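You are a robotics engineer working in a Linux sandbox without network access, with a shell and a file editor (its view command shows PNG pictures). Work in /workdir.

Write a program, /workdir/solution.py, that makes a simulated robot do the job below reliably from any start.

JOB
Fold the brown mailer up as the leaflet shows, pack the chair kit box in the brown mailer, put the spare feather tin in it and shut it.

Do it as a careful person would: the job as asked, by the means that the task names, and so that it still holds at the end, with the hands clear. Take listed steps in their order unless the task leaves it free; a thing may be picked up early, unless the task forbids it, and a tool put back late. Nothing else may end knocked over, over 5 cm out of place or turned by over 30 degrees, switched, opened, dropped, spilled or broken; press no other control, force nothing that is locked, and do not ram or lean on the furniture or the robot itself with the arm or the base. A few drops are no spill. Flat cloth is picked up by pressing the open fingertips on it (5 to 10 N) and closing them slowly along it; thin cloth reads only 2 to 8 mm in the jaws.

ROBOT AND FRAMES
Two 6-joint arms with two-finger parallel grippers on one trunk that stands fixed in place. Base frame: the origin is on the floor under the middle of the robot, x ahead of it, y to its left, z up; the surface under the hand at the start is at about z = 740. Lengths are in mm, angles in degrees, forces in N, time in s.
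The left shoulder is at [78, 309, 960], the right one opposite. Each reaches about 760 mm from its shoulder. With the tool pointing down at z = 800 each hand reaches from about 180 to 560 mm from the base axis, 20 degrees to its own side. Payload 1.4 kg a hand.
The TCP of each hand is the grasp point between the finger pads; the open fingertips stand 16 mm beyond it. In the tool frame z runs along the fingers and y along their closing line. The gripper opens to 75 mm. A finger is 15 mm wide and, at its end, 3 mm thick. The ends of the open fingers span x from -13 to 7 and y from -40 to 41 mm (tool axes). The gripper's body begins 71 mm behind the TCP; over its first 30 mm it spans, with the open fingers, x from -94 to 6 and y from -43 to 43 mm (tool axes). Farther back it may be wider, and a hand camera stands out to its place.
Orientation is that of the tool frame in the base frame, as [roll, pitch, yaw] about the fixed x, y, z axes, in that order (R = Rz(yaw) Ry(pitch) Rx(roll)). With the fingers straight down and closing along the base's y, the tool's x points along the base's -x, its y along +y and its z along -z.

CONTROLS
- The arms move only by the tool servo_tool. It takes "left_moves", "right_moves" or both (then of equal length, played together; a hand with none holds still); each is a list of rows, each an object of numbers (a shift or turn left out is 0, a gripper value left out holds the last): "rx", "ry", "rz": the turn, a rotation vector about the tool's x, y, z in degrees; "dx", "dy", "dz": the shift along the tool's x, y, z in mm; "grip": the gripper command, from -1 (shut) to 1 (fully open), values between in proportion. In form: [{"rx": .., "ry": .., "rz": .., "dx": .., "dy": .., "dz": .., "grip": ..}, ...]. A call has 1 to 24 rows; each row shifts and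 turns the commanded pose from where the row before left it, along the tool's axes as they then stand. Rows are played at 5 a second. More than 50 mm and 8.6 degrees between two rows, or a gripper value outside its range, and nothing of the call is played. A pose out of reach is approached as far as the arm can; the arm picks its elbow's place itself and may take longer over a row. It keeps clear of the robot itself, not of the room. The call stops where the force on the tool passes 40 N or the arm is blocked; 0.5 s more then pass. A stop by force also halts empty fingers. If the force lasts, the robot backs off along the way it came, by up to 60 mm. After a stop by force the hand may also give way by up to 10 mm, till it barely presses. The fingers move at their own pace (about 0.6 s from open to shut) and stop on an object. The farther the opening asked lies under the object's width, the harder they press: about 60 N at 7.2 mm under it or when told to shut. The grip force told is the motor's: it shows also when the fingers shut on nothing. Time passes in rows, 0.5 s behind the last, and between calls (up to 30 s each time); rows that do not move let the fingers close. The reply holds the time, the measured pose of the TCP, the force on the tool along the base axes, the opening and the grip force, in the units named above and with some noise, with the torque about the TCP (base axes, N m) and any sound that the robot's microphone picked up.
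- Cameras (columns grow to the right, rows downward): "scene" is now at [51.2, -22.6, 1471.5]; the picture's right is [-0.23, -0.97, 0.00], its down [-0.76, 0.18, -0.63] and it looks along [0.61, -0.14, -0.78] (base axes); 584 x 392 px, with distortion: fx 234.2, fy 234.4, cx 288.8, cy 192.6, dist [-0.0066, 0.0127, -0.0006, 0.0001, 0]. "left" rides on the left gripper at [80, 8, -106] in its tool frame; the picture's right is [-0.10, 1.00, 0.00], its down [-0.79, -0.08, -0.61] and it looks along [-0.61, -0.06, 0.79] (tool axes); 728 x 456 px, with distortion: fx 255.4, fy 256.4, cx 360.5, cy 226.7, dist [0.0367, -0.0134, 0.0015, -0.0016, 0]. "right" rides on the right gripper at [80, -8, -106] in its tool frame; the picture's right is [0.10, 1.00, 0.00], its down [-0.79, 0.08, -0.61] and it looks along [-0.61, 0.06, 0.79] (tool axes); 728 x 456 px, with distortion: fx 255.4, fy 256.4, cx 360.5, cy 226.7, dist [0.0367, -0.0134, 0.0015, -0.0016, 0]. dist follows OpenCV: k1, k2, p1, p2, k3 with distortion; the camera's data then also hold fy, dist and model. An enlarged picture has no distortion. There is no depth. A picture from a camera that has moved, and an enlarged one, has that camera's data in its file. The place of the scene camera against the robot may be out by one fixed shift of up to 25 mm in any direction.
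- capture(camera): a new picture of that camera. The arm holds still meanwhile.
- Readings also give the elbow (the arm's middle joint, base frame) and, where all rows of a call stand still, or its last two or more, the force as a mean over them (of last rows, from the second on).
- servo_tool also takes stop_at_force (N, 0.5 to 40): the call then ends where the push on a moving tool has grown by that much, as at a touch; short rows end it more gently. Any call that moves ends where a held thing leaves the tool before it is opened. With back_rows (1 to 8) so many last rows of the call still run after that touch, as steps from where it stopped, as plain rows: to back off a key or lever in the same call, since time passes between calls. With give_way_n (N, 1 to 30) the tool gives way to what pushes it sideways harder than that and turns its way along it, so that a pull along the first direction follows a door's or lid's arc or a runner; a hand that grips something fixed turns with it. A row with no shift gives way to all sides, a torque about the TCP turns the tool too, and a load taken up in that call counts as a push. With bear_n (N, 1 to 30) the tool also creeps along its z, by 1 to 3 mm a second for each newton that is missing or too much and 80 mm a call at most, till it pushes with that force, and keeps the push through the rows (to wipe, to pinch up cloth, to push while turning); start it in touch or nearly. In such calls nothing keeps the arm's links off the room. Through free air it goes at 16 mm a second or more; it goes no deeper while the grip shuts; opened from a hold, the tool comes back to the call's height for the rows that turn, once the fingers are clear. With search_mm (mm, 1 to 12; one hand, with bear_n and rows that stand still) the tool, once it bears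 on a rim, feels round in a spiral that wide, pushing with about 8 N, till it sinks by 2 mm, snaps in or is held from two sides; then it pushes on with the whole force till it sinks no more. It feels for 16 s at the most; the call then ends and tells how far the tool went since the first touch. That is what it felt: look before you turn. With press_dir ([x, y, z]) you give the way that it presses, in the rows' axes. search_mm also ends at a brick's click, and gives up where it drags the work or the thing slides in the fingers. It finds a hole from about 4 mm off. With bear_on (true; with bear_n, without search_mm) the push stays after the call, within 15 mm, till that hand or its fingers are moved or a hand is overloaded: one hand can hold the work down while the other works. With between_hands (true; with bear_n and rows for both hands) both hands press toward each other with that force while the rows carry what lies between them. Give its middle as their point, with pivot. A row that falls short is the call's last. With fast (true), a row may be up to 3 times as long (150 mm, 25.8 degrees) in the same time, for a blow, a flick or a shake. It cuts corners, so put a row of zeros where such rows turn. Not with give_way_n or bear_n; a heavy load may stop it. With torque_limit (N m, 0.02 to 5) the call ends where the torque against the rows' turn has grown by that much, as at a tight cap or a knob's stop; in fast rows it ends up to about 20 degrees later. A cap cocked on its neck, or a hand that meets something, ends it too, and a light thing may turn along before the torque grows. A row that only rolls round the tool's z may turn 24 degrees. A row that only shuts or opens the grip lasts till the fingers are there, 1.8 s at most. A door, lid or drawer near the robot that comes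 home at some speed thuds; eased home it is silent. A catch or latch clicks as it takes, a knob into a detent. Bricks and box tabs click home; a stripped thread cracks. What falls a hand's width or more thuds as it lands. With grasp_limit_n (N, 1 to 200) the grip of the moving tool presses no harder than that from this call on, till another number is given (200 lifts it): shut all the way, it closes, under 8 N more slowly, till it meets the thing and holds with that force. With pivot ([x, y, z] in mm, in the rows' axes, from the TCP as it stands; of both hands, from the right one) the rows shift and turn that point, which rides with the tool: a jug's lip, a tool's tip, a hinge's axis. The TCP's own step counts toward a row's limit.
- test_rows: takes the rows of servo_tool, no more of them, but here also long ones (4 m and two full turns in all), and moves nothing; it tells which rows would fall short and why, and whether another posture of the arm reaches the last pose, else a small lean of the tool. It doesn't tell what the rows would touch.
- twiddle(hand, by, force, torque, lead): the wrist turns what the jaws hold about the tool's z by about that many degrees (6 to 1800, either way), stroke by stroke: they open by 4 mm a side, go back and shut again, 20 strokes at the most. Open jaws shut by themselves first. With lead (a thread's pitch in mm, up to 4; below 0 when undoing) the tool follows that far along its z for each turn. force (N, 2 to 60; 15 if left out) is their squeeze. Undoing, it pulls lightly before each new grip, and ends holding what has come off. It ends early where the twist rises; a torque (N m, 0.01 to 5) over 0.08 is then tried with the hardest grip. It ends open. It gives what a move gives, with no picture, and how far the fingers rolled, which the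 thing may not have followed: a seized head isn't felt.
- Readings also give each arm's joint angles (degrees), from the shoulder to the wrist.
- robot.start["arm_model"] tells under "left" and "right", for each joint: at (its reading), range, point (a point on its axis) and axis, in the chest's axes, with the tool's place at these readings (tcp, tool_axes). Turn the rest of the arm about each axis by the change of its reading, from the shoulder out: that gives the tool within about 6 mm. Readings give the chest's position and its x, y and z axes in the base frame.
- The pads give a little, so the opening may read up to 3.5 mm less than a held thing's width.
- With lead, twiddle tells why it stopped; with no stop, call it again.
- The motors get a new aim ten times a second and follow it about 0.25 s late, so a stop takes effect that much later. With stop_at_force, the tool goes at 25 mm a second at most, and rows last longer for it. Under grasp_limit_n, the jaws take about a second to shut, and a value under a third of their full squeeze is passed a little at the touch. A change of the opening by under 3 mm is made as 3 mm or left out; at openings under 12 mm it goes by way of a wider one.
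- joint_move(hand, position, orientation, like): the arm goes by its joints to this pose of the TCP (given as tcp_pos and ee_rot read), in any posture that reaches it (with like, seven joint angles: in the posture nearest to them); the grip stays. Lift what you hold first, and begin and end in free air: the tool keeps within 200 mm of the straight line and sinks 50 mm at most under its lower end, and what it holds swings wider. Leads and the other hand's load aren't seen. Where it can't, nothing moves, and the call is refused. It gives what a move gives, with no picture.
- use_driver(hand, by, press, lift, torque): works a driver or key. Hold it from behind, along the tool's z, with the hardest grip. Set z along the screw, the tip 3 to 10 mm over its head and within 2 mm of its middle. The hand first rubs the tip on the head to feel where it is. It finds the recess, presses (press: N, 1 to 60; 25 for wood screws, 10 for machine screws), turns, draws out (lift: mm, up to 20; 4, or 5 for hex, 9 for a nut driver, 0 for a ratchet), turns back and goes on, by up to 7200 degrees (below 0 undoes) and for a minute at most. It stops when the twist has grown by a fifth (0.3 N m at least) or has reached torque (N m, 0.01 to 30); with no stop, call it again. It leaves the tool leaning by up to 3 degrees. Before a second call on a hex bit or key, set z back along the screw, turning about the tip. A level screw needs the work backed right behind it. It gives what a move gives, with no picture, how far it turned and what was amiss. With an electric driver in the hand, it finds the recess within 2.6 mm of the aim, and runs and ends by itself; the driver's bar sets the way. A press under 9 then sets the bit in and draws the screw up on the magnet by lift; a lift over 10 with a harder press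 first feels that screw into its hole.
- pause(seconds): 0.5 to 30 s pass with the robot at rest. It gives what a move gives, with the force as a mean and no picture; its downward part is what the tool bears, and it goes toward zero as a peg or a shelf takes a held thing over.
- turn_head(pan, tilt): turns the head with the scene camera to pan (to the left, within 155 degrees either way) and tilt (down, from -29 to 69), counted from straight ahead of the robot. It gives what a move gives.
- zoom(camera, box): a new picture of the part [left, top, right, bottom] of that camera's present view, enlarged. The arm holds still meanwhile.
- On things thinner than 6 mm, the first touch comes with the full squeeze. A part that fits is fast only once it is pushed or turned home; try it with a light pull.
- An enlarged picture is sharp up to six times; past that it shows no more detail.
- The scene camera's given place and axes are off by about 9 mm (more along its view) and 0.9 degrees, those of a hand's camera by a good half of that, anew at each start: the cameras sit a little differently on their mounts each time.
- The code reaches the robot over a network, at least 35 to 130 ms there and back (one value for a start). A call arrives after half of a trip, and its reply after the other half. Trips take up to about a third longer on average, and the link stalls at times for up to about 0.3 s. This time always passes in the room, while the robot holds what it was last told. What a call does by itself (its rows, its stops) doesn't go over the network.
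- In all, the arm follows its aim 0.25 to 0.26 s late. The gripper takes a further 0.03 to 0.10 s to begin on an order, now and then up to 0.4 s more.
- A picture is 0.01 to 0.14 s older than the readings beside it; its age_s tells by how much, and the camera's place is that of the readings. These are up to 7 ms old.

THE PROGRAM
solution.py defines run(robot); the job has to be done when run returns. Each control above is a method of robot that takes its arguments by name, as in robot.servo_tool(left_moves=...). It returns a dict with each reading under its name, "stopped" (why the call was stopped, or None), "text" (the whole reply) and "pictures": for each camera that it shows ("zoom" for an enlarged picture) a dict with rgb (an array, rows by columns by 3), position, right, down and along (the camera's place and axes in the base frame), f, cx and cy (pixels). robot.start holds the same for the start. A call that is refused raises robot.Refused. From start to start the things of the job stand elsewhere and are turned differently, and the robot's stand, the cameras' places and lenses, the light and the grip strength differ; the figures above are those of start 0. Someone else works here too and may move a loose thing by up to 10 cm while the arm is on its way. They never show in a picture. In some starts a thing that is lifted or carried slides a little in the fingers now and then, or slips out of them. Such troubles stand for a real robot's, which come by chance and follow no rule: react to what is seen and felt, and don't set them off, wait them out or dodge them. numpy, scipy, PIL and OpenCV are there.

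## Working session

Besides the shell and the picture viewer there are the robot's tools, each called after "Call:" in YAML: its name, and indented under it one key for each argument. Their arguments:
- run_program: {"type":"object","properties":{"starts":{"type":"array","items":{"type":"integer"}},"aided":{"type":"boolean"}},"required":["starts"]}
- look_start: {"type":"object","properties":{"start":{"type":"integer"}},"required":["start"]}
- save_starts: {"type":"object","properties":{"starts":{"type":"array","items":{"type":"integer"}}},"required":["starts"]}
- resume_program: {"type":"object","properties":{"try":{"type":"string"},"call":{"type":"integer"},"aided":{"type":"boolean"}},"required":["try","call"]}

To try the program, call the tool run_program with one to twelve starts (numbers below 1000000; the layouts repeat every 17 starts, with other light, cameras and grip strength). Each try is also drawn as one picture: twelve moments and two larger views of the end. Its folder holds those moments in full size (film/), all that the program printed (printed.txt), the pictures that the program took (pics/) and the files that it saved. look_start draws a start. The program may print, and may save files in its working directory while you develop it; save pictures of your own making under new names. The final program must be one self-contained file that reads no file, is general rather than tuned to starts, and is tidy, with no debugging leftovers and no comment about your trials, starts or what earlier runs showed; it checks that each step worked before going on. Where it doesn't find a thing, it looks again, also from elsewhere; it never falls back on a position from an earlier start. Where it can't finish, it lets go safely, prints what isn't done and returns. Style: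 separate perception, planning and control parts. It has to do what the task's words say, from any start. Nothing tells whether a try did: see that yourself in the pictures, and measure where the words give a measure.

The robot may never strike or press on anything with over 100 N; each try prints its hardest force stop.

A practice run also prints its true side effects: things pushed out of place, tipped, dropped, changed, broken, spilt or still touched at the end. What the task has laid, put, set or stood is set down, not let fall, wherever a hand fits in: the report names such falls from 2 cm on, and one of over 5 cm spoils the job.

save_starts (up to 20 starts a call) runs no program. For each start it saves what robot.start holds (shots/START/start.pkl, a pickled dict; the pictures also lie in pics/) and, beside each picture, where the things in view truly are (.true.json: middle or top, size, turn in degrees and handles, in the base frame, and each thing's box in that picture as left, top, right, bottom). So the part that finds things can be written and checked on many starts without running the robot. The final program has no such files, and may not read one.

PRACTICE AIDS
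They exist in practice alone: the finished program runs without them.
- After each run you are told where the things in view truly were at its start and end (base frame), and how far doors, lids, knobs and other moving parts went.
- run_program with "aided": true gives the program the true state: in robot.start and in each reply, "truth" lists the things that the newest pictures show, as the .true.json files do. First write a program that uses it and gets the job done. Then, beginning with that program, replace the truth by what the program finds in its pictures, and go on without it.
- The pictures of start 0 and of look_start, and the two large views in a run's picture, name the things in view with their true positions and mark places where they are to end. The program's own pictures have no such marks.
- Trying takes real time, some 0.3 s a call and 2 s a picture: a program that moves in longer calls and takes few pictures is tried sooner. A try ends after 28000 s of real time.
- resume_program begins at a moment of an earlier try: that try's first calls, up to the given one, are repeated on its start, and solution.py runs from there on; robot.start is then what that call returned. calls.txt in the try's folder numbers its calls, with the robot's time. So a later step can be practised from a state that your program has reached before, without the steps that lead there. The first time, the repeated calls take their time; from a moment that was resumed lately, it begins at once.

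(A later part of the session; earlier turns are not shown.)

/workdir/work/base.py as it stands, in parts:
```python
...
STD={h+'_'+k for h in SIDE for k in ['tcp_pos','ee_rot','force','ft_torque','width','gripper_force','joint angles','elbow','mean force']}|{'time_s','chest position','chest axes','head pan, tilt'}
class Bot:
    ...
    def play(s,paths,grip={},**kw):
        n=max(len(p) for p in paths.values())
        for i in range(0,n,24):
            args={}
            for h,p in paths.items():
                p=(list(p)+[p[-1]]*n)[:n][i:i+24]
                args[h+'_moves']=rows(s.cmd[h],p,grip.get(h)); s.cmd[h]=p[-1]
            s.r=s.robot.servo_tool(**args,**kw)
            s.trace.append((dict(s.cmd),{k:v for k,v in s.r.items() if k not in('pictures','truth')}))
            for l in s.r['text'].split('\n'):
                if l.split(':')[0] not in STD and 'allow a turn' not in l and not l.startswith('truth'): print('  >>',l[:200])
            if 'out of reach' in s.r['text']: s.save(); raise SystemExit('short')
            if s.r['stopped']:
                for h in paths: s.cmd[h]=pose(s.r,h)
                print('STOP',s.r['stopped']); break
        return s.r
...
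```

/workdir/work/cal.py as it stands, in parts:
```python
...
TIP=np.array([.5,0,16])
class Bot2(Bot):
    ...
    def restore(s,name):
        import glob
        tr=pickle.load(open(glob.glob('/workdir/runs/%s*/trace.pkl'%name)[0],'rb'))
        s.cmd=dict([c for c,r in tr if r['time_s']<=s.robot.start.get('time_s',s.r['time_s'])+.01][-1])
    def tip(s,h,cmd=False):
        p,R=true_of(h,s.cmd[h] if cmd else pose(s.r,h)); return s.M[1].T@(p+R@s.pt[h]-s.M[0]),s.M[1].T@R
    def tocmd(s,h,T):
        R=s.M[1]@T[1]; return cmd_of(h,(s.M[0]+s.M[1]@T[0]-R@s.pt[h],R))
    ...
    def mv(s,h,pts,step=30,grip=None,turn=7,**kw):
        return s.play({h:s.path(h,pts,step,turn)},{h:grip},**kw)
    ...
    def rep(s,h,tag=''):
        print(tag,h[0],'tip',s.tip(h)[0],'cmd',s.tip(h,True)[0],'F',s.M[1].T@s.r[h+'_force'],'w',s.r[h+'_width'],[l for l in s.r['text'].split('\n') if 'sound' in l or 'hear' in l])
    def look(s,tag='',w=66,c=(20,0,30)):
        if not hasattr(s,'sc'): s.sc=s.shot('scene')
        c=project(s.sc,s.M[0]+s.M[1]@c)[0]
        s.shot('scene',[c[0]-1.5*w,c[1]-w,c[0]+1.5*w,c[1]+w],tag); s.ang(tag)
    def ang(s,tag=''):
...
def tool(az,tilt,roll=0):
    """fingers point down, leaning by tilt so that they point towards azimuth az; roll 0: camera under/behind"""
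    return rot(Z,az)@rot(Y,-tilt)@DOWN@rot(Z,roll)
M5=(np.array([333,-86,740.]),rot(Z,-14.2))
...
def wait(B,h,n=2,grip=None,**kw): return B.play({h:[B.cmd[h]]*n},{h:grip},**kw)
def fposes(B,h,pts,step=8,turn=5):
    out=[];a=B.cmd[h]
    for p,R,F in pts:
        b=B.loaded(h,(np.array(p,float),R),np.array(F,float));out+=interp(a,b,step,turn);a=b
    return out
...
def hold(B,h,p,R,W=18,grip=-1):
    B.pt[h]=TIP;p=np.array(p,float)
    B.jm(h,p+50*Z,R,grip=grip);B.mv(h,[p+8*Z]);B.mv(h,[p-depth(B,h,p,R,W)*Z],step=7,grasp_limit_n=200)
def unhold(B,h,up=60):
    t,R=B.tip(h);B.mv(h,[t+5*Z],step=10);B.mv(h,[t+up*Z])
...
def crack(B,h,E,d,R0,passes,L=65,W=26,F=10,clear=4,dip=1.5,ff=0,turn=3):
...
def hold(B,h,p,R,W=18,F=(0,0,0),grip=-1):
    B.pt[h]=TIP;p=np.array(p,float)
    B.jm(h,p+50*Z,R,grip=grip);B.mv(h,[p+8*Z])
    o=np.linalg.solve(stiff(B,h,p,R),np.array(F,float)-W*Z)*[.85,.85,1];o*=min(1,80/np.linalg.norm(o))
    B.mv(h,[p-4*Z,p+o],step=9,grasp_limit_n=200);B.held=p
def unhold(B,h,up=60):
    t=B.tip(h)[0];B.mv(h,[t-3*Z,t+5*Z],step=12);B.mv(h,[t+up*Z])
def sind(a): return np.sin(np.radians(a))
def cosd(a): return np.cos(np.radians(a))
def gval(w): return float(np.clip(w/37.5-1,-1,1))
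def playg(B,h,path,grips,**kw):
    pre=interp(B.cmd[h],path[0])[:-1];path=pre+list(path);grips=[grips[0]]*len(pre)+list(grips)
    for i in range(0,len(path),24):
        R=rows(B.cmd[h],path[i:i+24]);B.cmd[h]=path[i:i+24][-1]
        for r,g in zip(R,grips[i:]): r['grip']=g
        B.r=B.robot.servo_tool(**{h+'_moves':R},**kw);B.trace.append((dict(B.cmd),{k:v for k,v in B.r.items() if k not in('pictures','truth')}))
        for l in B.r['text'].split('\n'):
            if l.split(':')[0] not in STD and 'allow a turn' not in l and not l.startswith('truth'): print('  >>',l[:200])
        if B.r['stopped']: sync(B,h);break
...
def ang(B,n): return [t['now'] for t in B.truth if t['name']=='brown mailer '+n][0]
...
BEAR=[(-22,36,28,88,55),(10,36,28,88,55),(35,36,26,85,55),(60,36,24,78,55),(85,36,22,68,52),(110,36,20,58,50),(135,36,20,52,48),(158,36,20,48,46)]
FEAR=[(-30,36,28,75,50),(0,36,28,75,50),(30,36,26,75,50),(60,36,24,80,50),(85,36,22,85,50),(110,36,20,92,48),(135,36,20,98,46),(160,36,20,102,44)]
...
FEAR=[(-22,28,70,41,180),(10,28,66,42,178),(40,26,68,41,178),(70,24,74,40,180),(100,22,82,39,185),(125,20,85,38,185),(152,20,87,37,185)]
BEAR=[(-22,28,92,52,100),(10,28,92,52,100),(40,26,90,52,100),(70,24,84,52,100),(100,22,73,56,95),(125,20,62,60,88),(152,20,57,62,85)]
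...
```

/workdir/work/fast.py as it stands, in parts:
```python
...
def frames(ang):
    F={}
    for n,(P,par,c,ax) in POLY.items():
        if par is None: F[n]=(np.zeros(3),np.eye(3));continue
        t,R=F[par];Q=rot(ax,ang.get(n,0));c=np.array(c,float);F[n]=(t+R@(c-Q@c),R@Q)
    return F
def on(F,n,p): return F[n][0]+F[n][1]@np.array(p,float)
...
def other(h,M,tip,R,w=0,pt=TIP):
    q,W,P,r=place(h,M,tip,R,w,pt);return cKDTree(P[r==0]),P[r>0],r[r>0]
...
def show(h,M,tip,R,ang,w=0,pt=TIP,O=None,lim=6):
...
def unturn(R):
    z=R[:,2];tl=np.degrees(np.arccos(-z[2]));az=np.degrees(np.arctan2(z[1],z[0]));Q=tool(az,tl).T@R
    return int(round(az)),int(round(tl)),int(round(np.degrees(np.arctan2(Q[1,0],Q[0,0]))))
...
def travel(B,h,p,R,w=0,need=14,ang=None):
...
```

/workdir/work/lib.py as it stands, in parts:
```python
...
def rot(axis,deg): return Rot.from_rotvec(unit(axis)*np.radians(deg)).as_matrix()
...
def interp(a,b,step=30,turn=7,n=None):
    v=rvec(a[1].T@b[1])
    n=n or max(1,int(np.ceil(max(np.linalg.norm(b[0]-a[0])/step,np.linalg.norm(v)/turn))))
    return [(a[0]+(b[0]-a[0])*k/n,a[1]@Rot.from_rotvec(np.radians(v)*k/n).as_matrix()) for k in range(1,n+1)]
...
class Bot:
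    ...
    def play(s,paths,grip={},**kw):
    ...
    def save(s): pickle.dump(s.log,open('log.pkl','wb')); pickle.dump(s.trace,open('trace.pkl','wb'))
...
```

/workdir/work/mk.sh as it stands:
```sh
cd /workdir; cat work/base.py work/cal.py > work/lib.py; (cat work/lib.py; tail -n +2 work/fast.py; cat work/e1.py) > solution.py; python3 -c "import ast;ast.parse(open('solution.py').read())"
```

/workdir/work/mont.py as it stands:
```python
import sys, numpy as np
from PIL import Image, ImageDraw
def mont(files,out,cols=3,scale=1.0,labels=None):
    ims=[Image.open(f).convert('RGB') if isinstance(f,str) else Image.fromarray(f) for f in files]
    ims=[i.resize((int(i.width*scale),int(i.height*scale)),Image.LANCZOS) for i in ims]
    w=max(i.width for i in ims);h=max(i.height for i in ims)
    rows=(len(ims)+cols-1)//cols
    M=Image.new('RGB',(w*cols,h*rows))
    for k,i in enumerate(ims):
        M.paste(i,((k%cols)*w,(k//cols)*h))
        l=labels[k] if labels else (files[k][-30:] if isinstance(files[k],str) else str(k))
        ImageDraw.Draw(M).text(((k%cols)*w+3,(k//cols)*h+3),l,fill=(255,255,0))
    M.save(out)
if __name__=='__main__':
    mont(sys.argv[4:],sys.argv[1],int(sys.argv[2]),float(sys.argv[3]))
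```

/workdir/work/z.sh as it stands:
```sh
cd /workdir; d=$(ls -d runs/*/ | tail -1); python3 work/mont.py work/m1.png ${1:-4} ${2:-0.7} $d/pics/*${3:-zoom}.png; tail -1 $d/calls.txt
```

```bash
cd /workdir
tail -1 runs/056_start5/calls.txt; cd work; cat > t.py <<'E'
from fast import *
M=(np.array([339,-146,740.]),rot(Z,0));h='right';A=dict(bw=58,fw=68,rwg=14,rfe=80,rbe=76)
O=other('left',M,[0,25,3],tool(-90,22))
for tl in (0,15):
  for a in (0,22,40): print(tl,a,show(h,M,[-22,-174,3],rot(-X,a)@tool(0,tl),dict(A,riw=a),62,np.array([.5,32,16]),O))
for tl in (20,30):
  print('tilt',tl)
  for phi,r,lam in((0,118,58),(20,118,62),(45,110,70),(70,80,70),(88,66,70)):
    R=rot(X,lam)@tool(0,tl);tip=np.array([-5,-103.3-r*cosd(phi)-4*sind(phi),max(3,1.5+r*sind(phi)-4*cosd(phi))]);print(phi,unturn(R),show(h,M,tip,R,dict(A,row=phi,riw=10),O=O))
  for beta,lam,a in((30,68,28),(60,58,32),(90,45,35),(120,30,35),(150,15,38),(180,0,42)):
    an=dict(A,row=90,rwt=min(beta,90),riw=max(0,beta-90),fw=80,bw=75,rfe=90,rbe=90);F=frames(an)
    po=on(F,'row',(-5,-168.4+a,0));pi=on(F,'riw',(-5,-175.2-a+(3 if beta>90 else 7),0));R=rot(X,lam)@tool(0,tl);d=pi-po
    print(beta,po,pi,'w %.0f lam %.0f'%(np.linalg.norm(d),np.degrees(np.arctan2(d[2],d[1]))),show(h,M,(po+pi)/2,R,an,np.linalg.norm(d),O=O))
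E
python3 t.py
```

```text
181 242.4 s zoom
0 0 r49 b41 row/f+ 3@0 rwt/f+ 0@0 riw/f+ 0@0 riw/f- 0@0 table/f+ 3@0 table/f- 3@0 other 111
0 22 r49 b41 row/f+ 3@2 rwt/f+ -1@-0 riw/f+ 0@-0 riw/f- 1@-0 table/f+ 2@-0 other 44
0 40 r49 b41 l/j5 1 tf/j5 4 rfe/f+ 2@81 rfe/body 4 rbe/f+ -1@76 rbe/body 1 row/f+ 2@2 rwt/f+ -1@0 riw/f+ 0@0 riw/f- 1@0 table/f+ 2@0 other -18
15 0 r32 b12 row/f+ 3@-0 rwt/f+ -1@-0 riw/f+ -1@-0 riw/f- -1@-0 table/f+ 2@-0 table/f- 2@-0 other 126
15 22 r31 b12 row/f+ 3@-0 rwt/f+ -1@-0 riw/f+ -1@-0 riw/f- -0@-0 table/f+ 1@-0 other 49
15 40 r36 b12 rfe/f+ -1@81 rfe/body 0 rbe/f+ -1@65 row/f+ 2@2 rwt/f+ -1@0 riw/f+ -1@0 riw/f- -0@0 table/f+ 1@0 other -6
tilt 20
0 (67, 60, 78) r33 b21 riw/f+ -1@7 riw/f- -1@20 table/f+ 2@0 table/f- -0@0 table/body 6 other 245
20 (68, 64, 80) r30 b21 riw/f+ 5@20 other 225
45 (69, 71, 83) r21 b21 riw/f+ 6@0 other 184
70 (69, 71, 83) r19 b21 rwt/f+ 6@0 rwt/f- 5@0 riw/f+ 1@0 riw/f- 2@0 other 137
88 (69, 71, 83) r18 b21 row/f+ 1@-0 row/f- 1@-0 rwt/f+ -0@-0 rwt/f- 1@-0 riw/f+ 3@-0 riw/f- 5@-0 other 77
30 [  -5.  -104.8   38.6] [ -5.  -90.7  91.4] w 55 lam 75 r19 b21 rfe/f- 5@0 row/f- 1@0 riw/f+ -1@2 other 49
60 [  -5.  -104.8   34.6] [ -5.  -76.5  83.8] w 57 lam 60 r28 b21 rfe/f- 3@-0 row/f- -1@-0 riw/f+ -1@0 other 40
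90 [  -5.  -104.8   31.6] [ -5.  -68.5  68.1] w 51 lam 45 r33 b21 rfe/f- 2@-0 row/f- -1@-0 riw/f+ -1@-0 other 41
120 [  -5.  -104.8   31.6] [ -5.  -68.   51.9] w 42 lam 29 r31 b21 rfe/f- 2@0 row/f- -1@0 riw/f+ -1@0 other 40
150 [  -5.  -104.8   28.6] [ -5.  -77.7  37. ] w 28 lam 17 r31 b21 rfe/f- 3@-0 row/f- -0@-0 riw/f+ -1@-0 rwg/f- 6@65 other 36
180 [  -5.  -104.8   24.6] [ -5.  -95.   27.6] w 10 lam 17 r32 b21 rfe/f+ 4@36 rfe/f- 4@21 row/f- 0@42 rwt/f+ 1@42 rwt/f- -0@42 riw/f+ 0@-0 other 10
tilt 30
0 (56, 63, 73) r27 b9 riw/f+ -1@7 riw/f- -1@24 table/f+ 2@0 table/f- -1@0 table/body 2 table/cam 3 other 245
20 (57, 66, 75) r25 b9 riw/f+ 5@23 other 225
45 (58, 73, 80) r18 b9 riw/f+ 5@0 other 183
70 (58, 73, 80) r15 b9 rwt/f+ 6@-0 rwt/f- 5@-0 riw/f+ 0@-0 riw/f- 1@-0 other 136
88 (58, 73, 80) r15 b9 row/f+ -0@0 row/f- -0@0 rwt/f+ -1@0 rwt/f- -0@0 riw/f+ 3@0 riw/f- 5@0 other 77
30 [  -5.  -104.8   38.6] [ -5.  -90.7  91.4] w 55 lam 75 r18 b9 rfe/f- 4@-0 row/f- 1@-0 riw/f+ -1@3 other 49
60 [  -5.  -104.8   34.6] [ -5.  -76.5  83.8] w 57 lam 60 r25 b9 rfe/f- 2@-0 row/f- -1@-0 riw/f+ -1@-0 other 40
90 [  -5.  -104.8   31.6] [ -5.  -68.5  68.1] w 51 lam 45 r21 b9 rfe/f- 1@0 row/f- -1@0 riw/f+ -1@0 other 40
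120 [  -5.  -104.8   31.6] [ -5.  -68.   51.9] w 42 lam 29 r19 b9 rfe/f- 2@0 row/f- -1@0 riw/f+ -1@0 other 39
150 [  -5.  -104.8   28.6] [ -5.  -77.7  37. ] w 28 lam 17 r20 b9 rfe/f- 3@0 row/f- -1@0 riw/f+ -1@0 other 36
180 [  -5.  -104.8   24.6] [ -5.  -95.   27.6] w 10 lam 17 r22 b9 rfe/f+ 4@42 rfe/f- 4@0 row/f- 0@29 rwt/f+ 1@41 rwt/f- -0@41 riw/f+ 0@0 other 23
```

```bash
cd /workdir; bash work/z.sh 4 0.6
```

```text
181 242.4 s zoom
```

View /workdir/work/m1.png

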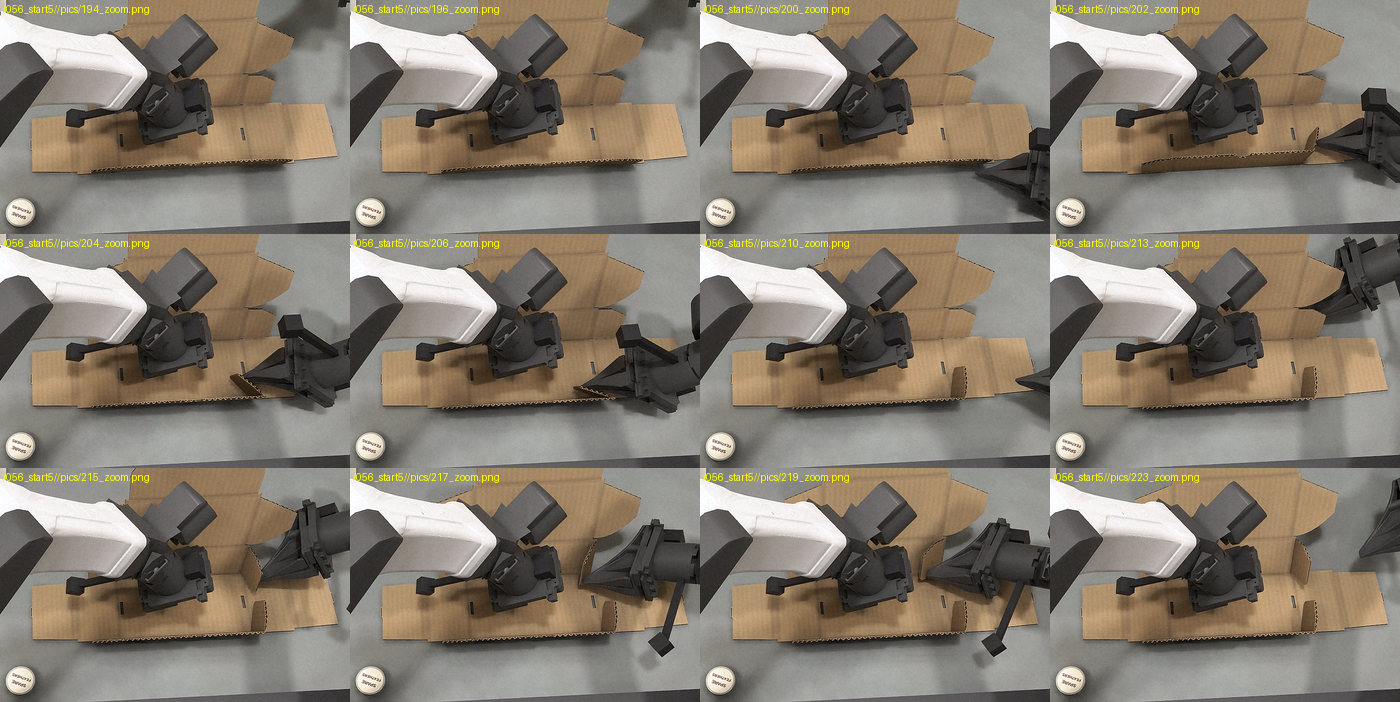

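```bash
cd /workdir; cat >> work/cal.py <<'E'
def siderot(s,lam,tl): return rot(X,-s*lam)@tool(0,tl)
def raise_side(B,h,s,u=-5,tl=20):
    B.pt[h]=TIP;R=siderot(s,58,tl);ui=-26
    travel(B,h,[ui,s*256,22],R);B.mv(h,[[ui,s*252,3.0]],step=8);B.rep(h,'down')
    B.mv(h,[[ui,s*222,3.0]],step=8);B.rep(h,'in');B.look('in')
    pts=[]
    for phi,r,lam,uu in((10,120,60,ui),(25,118,64,ui),(45,110,70,-15),(60,95,70,u),(75,75,70,u),(88,64,70,u)):
        n=np.array([0,-s*sind(phi),cosd(phi)]);pts.append((np.array([uu,s*(103.3+r*cosd(phi)),1.5+r*sind(phi)])-4*n,siderot(s,lam,tl),n*135/r))
    for g in(pts[:3],pts[3:]):B.play({h:fposes(B,h,g,12)});B.rep(h);B.look('raise')
def roll_side(B,h,s,groups,u=-5,tl=20,F=15):
    n='l' if s>0 else 'r';last=getattr(B,'lastw',0)
    for keys in groups:
        path=[];gr=[];a=B.cmd[h]
        for beta,lam,ao,ai,ow,under in keys:
            Fr=frames({n+'ow':ow,n+'wt':min(beta,90),n+'iw':max(0,beta-90)})
            po=on(Fr,n+'ow',(u,s*(168.4-ao),0));pi=on(Fr,n+'iw',(u,s*(175.2+ai),0));d=pi-po
            R=siderot(s,lam,tl);w=abs(d@R[:,1]);tip=po+R[:,1]*(d@R[:,1])/2
            b=B.tocmd(h,(tip,R));k=max(2,len(interp(a,b,8,5)),int(abs(w-under-last)/5));path+=interp(a,b,n=k);gr+=[gval(last+(w-under-last)*(i+1)/k) for i in range(k)];a=b;last=w-under
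        playg(B,h,path,gr,grasp_limit_n=F);B.rep(h,'w%.0f'%w);B.look(str(beta));B.lastw=last
E
cat > work/e1.py <<'E'
def run(robot):
    B=Bot2(robot,M5);B.restore('056');h='right';L='left';B.M=(np.array([339,-146,740.]),rot(Z,0));B.look('held')
    unhold(B,L,30);hold(B,L,[0,60,3],tool(-90,22),W=18)
    B.pt[h]=TIP;travel(B,h,[-22,-205,50],tool(0,10),70)
    crack(B,h,[-22,-236.6,0],Y,tool(0,10),[22,35],L=62,W=22);B.look('cracked');B.save()
    if ang(B,'right inner wall')<6: return
    raise_side(B,h,-1);B.save()
    roll_side(B,h,-1,[[(5,70,25,15,88,0),(30,68,28,22,90,3)],[(60,58,32,26,90,5),(90,45,35,30,90,6)],[(120,30,35,33,90,8),(150,15,38,36,90,8)],[(170,5,40,38,90,8),(180,0,40,38,90,12)]]);B.save()
    wait(B,h,4,gval(30));B.look('open');t,R=B.tip(h,True);B.mv(h,[t-70*R[:,2]]);B.look('free');B.save()
E
bash work/mk.sh
```

```text
(no output)
```

Call:
resume_program:
  try: "056_start5"
  call: 181
  aided: true

```text
start 5: the program ran to its end; ended at 308 s after 47 calls; force stops 1, the hardest at 40 N; side effects: mailer is still touched; mailer right front ear is still touched; picture: runs/057_start5/film.png
truly, at the start (base frame, mm): brown mailer middle [333.0, -86.0, 741.0], turned -104.0 degrees; chair kit box middle [415.0, 236.0, 751.0], turned 153.0 degrees; brown mailer inside top [337.0, -87.0, 743.0], turned -104.0 degrees; spare feather tin middle [224.0, 109.0, 749.0], turned 68.0 degrees; brown mailer front wall middle [252.0, -66.0, 741.0], turned to 0.0 degrees (shut 90.0, open 0.0); brown mailer back wall middle [415.0, -107.0, 741.0], turned to -0.0 degrees (shut 90.0, open 0.0); brown mailer left inner wall middle [384.0, 114.0, 741.0], turned to -0.0 degrees (shut 90.0, open 0.0); brown mailer right outer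 wall middle [300.0, -218.0, 741.0], turned to -0.0 degrees (shut 90.0, open 0.0); brown mailer right front ear middle [223.0, -185.0, 741.0], turned to -0.0 degrees (shut 90.0, open 0.0); brown mailer right back ear middle [383.0, -225.0, 741.0], turned to 0.0 degrees (shut 90.0, open 0.0); brown mailer left wall top middle [375.0, 81.0, 741.0], turned to -0.0 degrees (shut 90.0, open 0.0); brown mailer right wall top middle [291.0, -253.0, 741.0], turned to -0.0 degrees (shut 90.0, open 0.0); brown mailer left outer wall middle [366.0, 46.0, 741.0], turned to -0.0 degrees (shut 90.0, open 0.0); brown mailer left front ear middle [283.0, 53.0, 741.0], turned to -0.0 degrees (shut 90.0, open 0.0); brown mailer left back ear middle [443.0, 13.0, 741.0], turned to 0.0 degrees (shut 90.0, open 0.0); brown mailer lid middle [495.0, -127.0, 741.0], turned to -0.0 degrees (shut 90.0, open 0.0)
truly, at the end (base frame, mm): brown mailer middle [343.0, 10.0, 741.0], turned -86.0 degrees; chair kit box middle [419.0, 244.0, 751.0], turned 144.0 degrees; brown mailer inside top [347.0, 10.0, 743.0], turned -86.0 degrees; spare feather tin middle [224.0, 109.0, 749.0], turned 68.0 degrees; brown mailer right front ear middle [308.0, -100.0, 778.0], turned to 71.3 degrees (shut 90.0, open 0.0); brown mailer right outer wall middle [353.0, -125.0, 746.0], turned to 8.4 degrees (shut 90.0, open 0.0); brown mailer right back ear middle [399.0, -92.0, 779.0], turned to 75.3 degrees (shut 90.0, open 0.0); brown mailer right wall top middle [356.0, -160.0, 752.0], turned to 1.3 degrees (shut 90.0, open 0.0); brown mailer front wall middle [280.0, 5.0, 771.0], turned to 68.3 degrees (shut 90.0, open 0.0); brown mailer right inner wall middle [358.0, -192.0, 766.0], turned to 16.8 degrees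 (shut 90.0, open 0.0); brown mailer back wall middle [411.0, 15.0, 770.0], turned to 59.8 degrees (shut 90.0, open 0.0); brown mailer right lid wing middle [456.0, -97.0, 843.0], turned to 14.0 degrees (shut 90.0, open 0.0); brown mailer lid middle [452.0, 18.0, 841.0], turned to -0.0 degrees (shut 90.0, open 0.0); brown mailer left front ear middle [271.0, 128.0, 770.0], turned to -1.1 degrees (shut 90.0, open 0.0); brown mailer left back ear middle [401.0, 137.0, 768.0], turned to -1.1 degrees (shut 90.0, open 0.0); brown mailer left outer wall middle [333.0, 146.0, 741.0], turned to -0.0 degrees (shut 90.0, open 0.0)
truly, parts that move: brown mailer front wall turns from 90 (shut) to 0 (open) degrees: 0 at the start, 0 to 86.2 on the way, 68.3 at the end; brown mailer back wall turns from 90 (shut) to 0 (open) degrees: -0 at the start, -0 to 76.7 on the way, 59.8 at the end; brown mailer left inner wall turns from 90 (shut) to 0 (open) degrees: -0 at the start, -0 to 0.5 on the way, 0.5 at the end; brown mailer right outer wall turns from 90 (shut) to 0 (open) degrees: -0 at the start, -0.1 to 27.3 on the way, 8.4 at the end; brown mailer right front ear turns from 90 (shut) to 0 (open) degrees: -0 at the start, -1.2 to 156.4 on the way, 71.3 at the end; brown mailer right back ear turns from 90 (shut) to 0 (open) degrees: 0 at the start, -1.1 to 148.1 on the way, 75.3 at the end; brown mailer left wall top turns from 90 (shut) to 0 (open) degrees: -0 at the start, -0 to 1.3 on the way, 1.1 at the end; brown mailer right wall top turns from 90 (shut) to 0 (open) degrees: -0 at the start, -3.2 to 10.6 on the way, 1.3 at the end
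 t0 lfe=-1 riw=12 fw=68 lbe=-1 rwt=-1 bw=58 lwt=1 rfe=80 rbe=76 liw=0
cracked M[340.0, -147.0, 741.0] -90.0 t0 lfe=-1 riw=12 fw=68 lbe=-1 rwt=-1 bw=58 lwt=1 rfe=80 rbe=76 liw=0
down r tip [ -25.5 -253.6    3.4] cmd [ -26. -252.    3.] F [-0.3 -0.4  2.5] w 0.0 []
  >> stops so far: 1, the hardest at 40 N
  >> stopped in row 3 (right hand): the force on the tool passed its limit at 40 N (the readings are from after the stop); the commanded pose is now the measured one
STOP stopped in row 3 (right hand): the force on the tool passed its limit at 40 N (the readings are from after the stop); the commanded pose is now the measured one
in r tip [ -25.9 -247.     4.7] cmd [ -25.9 -247.     4.7] F [-0.6  0.9  0.8] w 0.0 []
in M[341.0, -148.0, 741.0] -90.0 t0 riw=12 lfe=-1 fw=68 rwt=-1 lbe=-1 bw=58 lwt=1 liw=0 llwg=1 rfe=80
  >> stops so far: 1, the hardest at 40 N
 r tip [ -17.2 -185.9   72.8] cmd [ -15.5 -181.8   79.1] F [ 0.9 -4.3 -3.6] w 0.0 []
raise M[347.0, -130.0, 743.0] -89.0 t1 riw=33 fw=68 rwt=11 low=1 bw=58 lfe=-1 lbe=-1 row=17 rfe=80 lwt=1 rbe=76
  >> stops so far: 1, the hardest at 40 N
 r tip [  -9.6 -108.5   63.5] cmd [  -7.5 -106.1   66.6] F [-0.4 -1.7 -0.2] w 0.0 []
raise M[339.0, -51.0, 742.0] -85.0 t1 riw=34 fw=68 rwt=11 bw=59 rfe=80 rbe=75 row=15 rlwg=14 lfe=-1 lbe=-1
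  >> stops so far: 1, the hardest at 40 N
w55 r tip [ -4.1 -97.9  58.4] cmd [ -5.  -94.5  64.2] F [ 0.7 -4.3 -4. ] w 52.6 []
30 M[340.0, -40.0, 742.0] -84.0 t0 riw=30 rwt=9 fw=68 rfe=80 bw=60 rbe=75 row=27 rlwg=14 lfe=-1 lbe=-1
  >> stops so far: 1, the hardest at 40 N
w53 r tip [ -4.4 -90.3  45.2] cmd [ -5.  -86.1  50.3] F [-0.8 -2.2 -0.9] w 46.4 []
90 M[343.0, -5.0, 742.0] -85.0 t0 rfe=80 riw=24 row=18 rbe=75 rwt=5 fw=68 bw=60 rlwg=14 lfe=-1 lbe=-1
  >> stops so far: 1, the hardest at 40 N
w29 r tip [ -5.3 -93.9  28.3] cmd [ -5.  -91.   32.3] F [ 3.  -0.1 -0.6] w 22.0 []
150 M[343.0, 10.0, 742.0] -86.0 t0 rfe=71 row=8 riw=17 rbe=75 rwt=1 fw=68 bw=60 rlwg=14 lfe=-1 lbe=-1
  >> stops so far: 1, the hardest at 40 N
w10 r tip [  -5.1 -102.4   23.2] cmd [ -5.  -99.9  26.6] F [-3.9 -2.8  1.2] w 0.0 []
180 M[343.0, 10.0, 741.0] -86.0 t0 rfe=71 row=8 rbe=75 riw=17 rwt=1 fw=68 bw=60 rlwg=14 lfe=-1 lbe=-1
  >> stops so far: 1, the hardest at 40 N
open M[343.0, 10.0, 741.0] -86.0 t0 rfe=71 row=8 rbe=75 riw=17 rwt=1 fw=68 bw=60 rlwg=14 lfe=-1 lbe=-1
  >> stops so far: 1, the hardest at 40 N
free M[343.0, 10.0, 741.0] -86.0 t0 rfe=71 row=8 rbe=75 rwt=1 fw=68 riw=17 bw=60 rlwg=14 lfe=-1 lbe=-1
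```

```bash
cd /workdir; head -20 runs/057_start5/printed.txt; bash work/z.sh 3 0.8; cat runs/057_start5/calls.txt | sed -n 182,215p | tr '\n' ';'
```

```text
held M[339.0, -146.0, 741.0] -90.0 t0 fw=68 bw=58 rbe=76 rlwg=14 lfe=-1 lbe=-1 rfe=80 lwt=1
22 w58.7>6.8>0.0 g1.5 M[340.0, -147.0, 741.0] -90.0 t0 riw=1 rwt=-1 lfe=-1 fw=68 lbe=-1 bw=58 rfe=80 lwt=1 rbe=76 liw=0
35 w59.0>59.0>59.0 g8.0 M[340.0, -147.0, 741.0] -90.0 t0 riw=40 lfe=-1 rfe=83 fw=68 lbe=-1 bw=58 lwt=1 rbe=94 liw=0
rel M[340.0, -147.0, 741.0] -90.0 t0 lfe=-1 riw=12 fw=68 lbe=-1 rwt=-1 bw=58 lwt=1 rfe=80 rbe=76 liw=0
cracked M[340.0, -147.0, 741.0] -90.0 t0 lfe=-1 riw=12 fw=68 lbe=-1 rwt=-1 bw=58 lwt=1 rfe=80 rbe=76 liw=0
down r tip [ -25.5 -253.6    3.4] cmd [ -26. -252.    3.] F [-0.3 -0.4  2.5] w 0.0 []
  >> stops so far: 1, the hardest at 40 N
  >> stopped in row 3 (right hand): the force on the tool passed its limit at 40 N (the readings are from after the stop); the commanded pose is now the measured one
STOP stopped in row 3 (right hand): the force on the tool passed its limit at 40 N (the readings are from after the stop); the commanded pose is now the measured one
in r tip [ -25.9 -247.     4.7] cmd [ -25.9 -247.     4.7] F [-0.6  0.9  0.8] w 0.0 []
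in M[341.0, -148.0, 741.0] -90.0 t0 riw=12 lfe=-1 fw=68 rwt=-1 lbe=-1 bw=58 lwt=1 liw=0 llwg=1 rfe=80
  >> stops so far: 1, the hardest at 40 N
 r tip [ -17.2 -185.9   72.8] cmd [ -15.5 -181.8   79.1] F [ 0.9 -4.3 -3.6] w 0.0 []
raise M[347.0, -130.0, 743.0] -89.0 t1 riw=33 fw=68 rwt=11 low=1 bw=58 lfe=-1 lbe=-1 row=17 rfe=80 lwt=1 rbe=76
  >> stops so far: 1, the hardest at 40 N
 r tip [  -9.6 -108.5   63.5] cmd [  -7.5 -106.1   66.6] F [-0.4 -1.7 -0.2] w 0.0 []
raise M[339.0, -51.0, 742.0] -85.0 t1 riw=34 fw=68 rwt=11 bw=59 rfe=80 rbe=75 row=15 rlwg=14 lfe=-1 lbe=-1
  >> stops so far: 1, the hardest at 40 N
w55 r tip [ -4.1 -97.9  58.4] cmd [ -5.  -94.5  64.2] F [ 0.7 -4.3 -4. ] w 52.6 []
30 M[340.0, -40.0, 742.0] -84.0 t0 riw=30 rwt=9 fw=68 rfe=80 bw=60 rbe=75 row=27 rlwg=14 lfe=-1 lbe=-1
228 307.9 s zoom
182 242.6 s capture;183 242.7 s zoom;184 245.1 s servo_tool;185 245.9 s servo_tool;186 246.9 s servo_tool;187 247.9 s servo_tool;188 250.8 s servo_tool;189 253.1 s servo_tool;190 254.4 s servo_tool;191 255.2 s servo_tool;192 256.6 s servo_tool;193 258.2 s servo_tool;194 264.1 s servo_tool;195 266.5 s servo_tool;196 266.6 s capture;197 268.0 s servo_tool;198 269.5 s servo_tool;199 270.7 s servo_tool;200 272.5 s servo_tool;201 278.3 s servo_tool;202 281.7 s servo_tool;203 281.8 s capture;204 283.0 s servo_tool;205 284.9 s servo_tool;206 286.1 s servo_tool;207 286.2 s capture;208 286.3 s zoom;209 288.8 s servo_tool;210 290.0 s servo_tool;211 291.2 s servo_tool;212 291.3 s zoom;213 293.9 s servo_tool;214 294.0 s zoom;215 296.2 s servo_tool;
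```

View /workdir/work/m1.png

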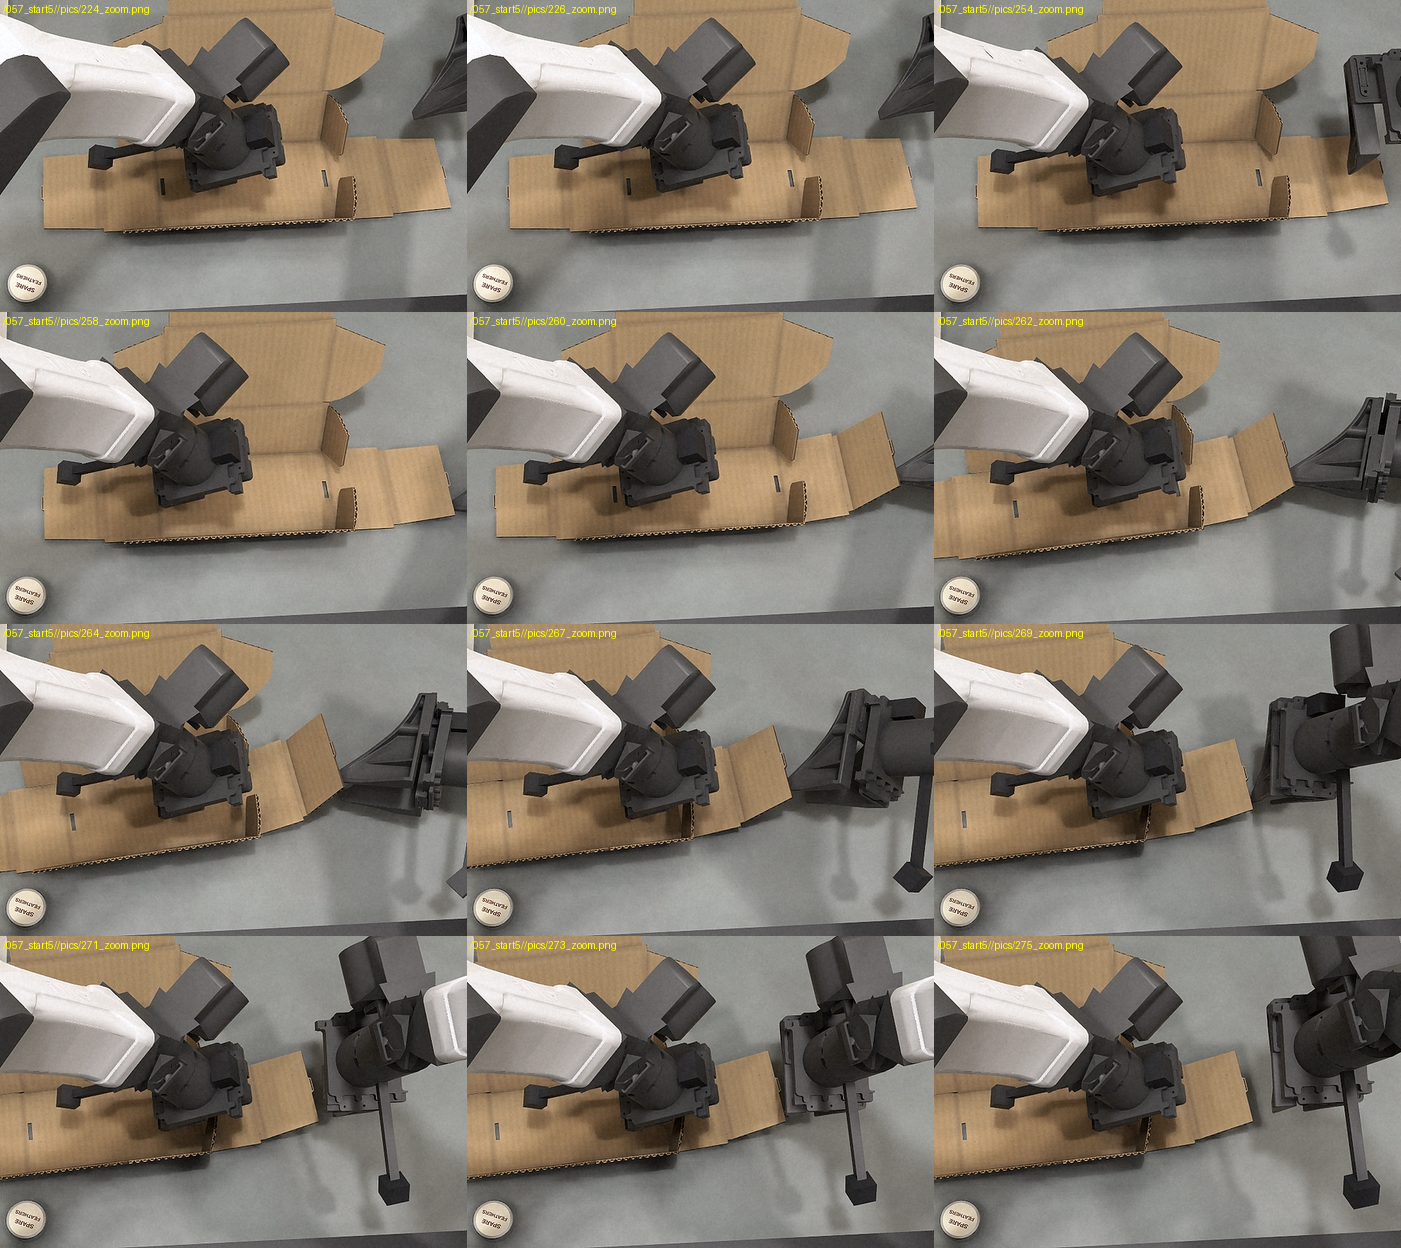

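```bash
cd /workdir
sed -i 's/\[ui,s\*252,3.0\]/[ui,s*252,7.0]/; s/\[ui,s\*222,3.0\]/[ui,s*224,7.5]/' work/cal.py
python3 - <<'E'
import re
s=open('/workdir/work/base.py').read()
s=s.replace("print('STOP',s.r['stopped']); break","s.save(); raise SystemExit('STOP')").replace("if l.split(':')[0] not in STD and","if l.split(':')[0] not in STD and 'stops so far' not in l and")
open('/workdir/work/base.py','w').write(s)
E
cat > work/e1.py <<'E'
def run(robot):
    B=Bot2(robot,M5);B.restore('057');h='right';L='left';B.M=(np.array([340,-147,740.]),rot(Z,0));B.look('held')
    raise_side(B,h,-1);B.save()
    if ang(B,'right outer wall')<60: return
    roll_side(B,h,-1,[[(5,70,25,15,88,0),(30,68,28,22,90,3)],[(60,58,32,26,90,5),(90,45,35,30,90,6)],[(120,30,35,33,90,8),(150,15,38,36,90,8)],[(170,5,40,38,90,8),(180,0,40,38,90,12)]]);B.save()
    wait(B,h,4,gval(30));B.look('open');t,R=B.tip(h,True);B.mv(h,[t-70*R[:,2]]);B.look('free');B.save()
E
bash work/mk.sh
```

```text
(no output)
```

Call:
resume_program:
  try: "057_start5"
  call: 208
  aided: true

```text
start 5: the program ran to its end; ended at 308 s after 22 calls; force stops 0; side effects: mailer is still touched; mailer right inner is still touched; picture: runs/058_start5/film.png
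truly, at the start (base frame, mm): brown mailer middle [333.0, -86.0, 741.0], turned -104.0 degrees; chair kit box middle [415.0, 236.0, 751.0], turned 153.0 degrees; brown mailer inside top [337.0, -87.0, 743.0], turned -104.0 degrees; spare feather tin middle [224.0, 109.0, 749.0], turned 68.0 degrees; brown mailer front wall middle [252.0, -66.0, 741.0], turned to 0.0 degrees (shut 90.0, open 0.0); brown mailer back wall middle [415.0, -107.0, 741.0], turned to -0.0 degrees (shut 90.0, open 0.0); brown mailer left inner wall middle [384.0, 114.0, 741.0], turned to -0.0 degrees (shut 90.0, open 0.0); brown mailer right outer wall middle [300.0, -218.0, 741.0], turned to -0.0 degrees (shut 90.0, open 0.0); brown mailer right front ear middle [223.0, -185.0, 741.0], turned to -0.0 degrees (shut 90.0, open 0.0); brown mailer right back ear middle [383.0, -225.0, 741.0], turned to 0.0 degrees (shut 90.0, open 0.0); brown mailer left wall top middle [375.0, 81.0, 741.0], turned to -0.0 degrees (shut 90.0, open 0.0); brown mailer right wall top middle [291.0, -253.0, 741.0], turned to -0.0 degrees (shut 90.0, open 0.0); brown mailer left outer wall middle [366.0, 46.0, 741.0], turned to -0.0 degrees (shut 90.0, open 0.0); brown mailer left front ear middle [283.0, 53.0, 741.0], turned to -0.0 degrees (shut 90.0, open 0.0); brown mailer left back ear middle [443.0, 13.0, 741.0], turned to 0.0 degrees (shut 90.0, open 0.0); brown mailer lid middle [495.0, -127.0, 741.0], turned to -0.0 degrees (shut 90.0, open 0.0)
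truly, at the end (base frame, mm): brown mailer middle [341.0, -148.0, 741.0], turned -90.0 degrees; chair kit box middle [415.0, 236.0, 751.0], turned 153.0 degrees; brown mailer inside top [345.0, -148.0, 743.0], turned -90.0 degrees; spare feather tin middle [224.0, 109.0, 749.0], turned 68.0 degrees; brown mailer right inner wall middle [341.0, -235.0, 823.0], turned to 18.0 degrees (shut 90.0, open 0.0); brown mailer right wall top middle [341.0, -266.0, 807.0], turned to 61.2 degrees (shut 90.0, open 0.0); brown mailer right front ear middle [293.0, -249.0, 780.0], turned to 89.5 degrees (shut 90.0, open 0.0); brown mailer left outer wall middle [341.0, -12.0, 742.0], turned to 0.1 degrees (shut 90.0, open 0.0); brown mailer right outer wall middle [341.0, -260.0, 773.0], turned to 74.7 degrees (shut 90.0, open 0.0); brown mailer left front ear middle [273.0, -26.0, 768.0], turned to -1.1 degrees (shut 90.0, open 0.0); brown mailer front wall middle [273.0, -149.0, 769.0], turned to 59.5 degrees (shut 90.0, open 0.0); brown mailer left back ear middle [413.0, -26.0, 765.0], turned to -1.0 degrees (shut 90.0, open 0.0); brown mailer back wall middle [414.0, -148.0, 766.0], turned to 49.6 degrees (shut 90.0, open 0.0); brown mailer left wall top middle [341.0, 23.0, 742.0], turned to 1.1 degrees (shut 90.0, open 0.0); brown mailer right back ear middle [396.0, -253.0, 780.0], turned to 78.6 degrees (shut 90.0, open 0.0); brown mailer left inner wall middle [340.0, 58.0, 743.0], turned to 0.5 degrees (shut 90.0, open 0.0)
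truly, parts that move: brown mailer front wall turns from 90 (shut) to 0 (open) degrees: 0 at the start, 0 to 68.3 on the way, 59.5 at the end; brown mailer back wall turns from 90 (shut) to 0 (open) degrees: -0 at the start, -0 to 58 on the way, 49.6 at the end; brown mailer left inner wall turns from 90 (shut) to 0 (open) degrees: -0 at the start, -0 to 0.5 on the way, 0.5 at the end; brown mailer right outer wall turns from 90 (shut) to 0 (open) degrees: -0 at the start, -0.1 to 112.9 on the way, 74.7 at the end; brown mailer right front ear turns from 90 (shut) to 0 (open) degrees: -0 at the start, -0 to 154.2 on the way, 89.5 at the end; brown mailer right back ear turns from 90 (shut) to 0 (open) degrees: 0 at the start, 0 to 136.3 on the way, 78.6 at the end; brown mailer left wall top turns from 90 (shut) to 0 (open) degrees: -0 at the start, -0 to 1.3 on the way, 1.1 at the end; brown mailer right wall top turns from 90 (shut) to 0 (open) degrees: -0 at the start, -3.2 to 99.4 on the way, 61.2 at the end
held M[340.0, -147.0, 741.0] -90.0 t0 lfe=-1 riw=12 fw=68 lbe=-1 rwt=-1 bw=58 lwt=1 rfe=80 rbe=76 liw=0
down r tip [ -26.3 -252.5    6.9] cmd [ -26. -252.    7.] F [-1.4  0.7  0.5] w 0.0 []
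in r tip [ -26.7 -224.4    5.7] cmd [ -26.  -224.     7.5] F [ 1.1 -4.5 -4.6] w 0.0 []
in M[340.0, -148.0, 741.0] -90.0 t0 riw=15 rwt=1 lfe=-1 fw=68 lbe=-1 bw=58 row=1 lwt=1 rfe=80 liw=0 llwg=1
 r tip [ -16.4 -182.5   73.6] cmd [ -15.5 -181.8   79.1] F [-0.9 -2.5 -1.4] w 0.0 []
raise M[340.0, -148.0, 741.0] -90.0 t0 riw=28 rwt=8 lfe=-1 row=32 fw=68 lbe=-1 bw=58 rfe=80 lwt=1 rbe=76 liw=0
 r tip [  -7.5 -108.6   64.2] cmd [  -7.5 -106.1   66.6] F [-2.   2.3  2.4] w 0.0 []
raise M[341.0, -148.0, 741.0] -90.0 t0 rwt=1 row=90 rfe=90 riw=17 rbe=90 lfe=-1 fw=68 lbe=-1 bw=58 lwt=1 rlwg=14
w55 r tip [ -3.2 -96.7  62.1] cmd [ -5.  -94.5  64.2] F [ 0.6 -1.3 -4. ] w 51.8 []
30 M[341.0, -148.0, 741.0] -90.0 t0 rwt=7 row=99 riw=22 rfe=114 rbe=106 lfe=-1 fw=67 lbe=-1 bw=58 lwt=1 rlwg=14
w53 r tip [ -2.9 -83.7  56.4] cmd [ -5.  -86.1  50.3] F [ 1.4 -3.9  1.9] w 47.5 []
90 M[341.0, -148.0, 741.0] -90.0 t0 rwt=27 row=107 riw=35 rfe=145 rbe=130 lfe=-1 lbe=-1 fw=64 bw=57 lwt=1 rlwg=14
w29 r tip [ -2.  -79.3  41.7] cmd [ -5.  -91.   32.3] F [-5.3 -0.8  8.8] w 29.2 []
150 M[341.0, -148.0, 741.0] -90.0 t0 rwt=95 row=113 riw=28 rfe=154 rbe=136 lfe=-1 fw=56 lbe=-1 bw=48 lwt=1 rlwg=14
w10 r tip [ -0.5 -78.8  41.2] cmd [ -5.  -99.9  26.6] F [-5.1 -0.1 16.2] w 28.4 []
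180 M[341.0, -148.0, 741.0] -90.0 t0 rwt=99 row=113 riw=23 rfe=154 rbe=136 lfe=-1 fw=56 lbe=-1 bw=47 lwt=1 liw=0
open M[341.0, -148.0, 741.0] -90.0 t0 rwt=99 row=113 riw=23 rfe=154 rbe=136 lfe=-1 fw=56 lbe=-1 bw=47 lwt=1 liw=0
free M[341.0, -148.0, 741.0] -90.0 t0 riw=18 rwt=61 rfe=90 row=75 lfe=-1 fw=59 lbe=-1 bw=50 lwt=1 rbe=79 liw=0
```

```bash
cd /workdir; bash work/z.sh 4 0.6
```

```text
230 308.0 s zoom
```

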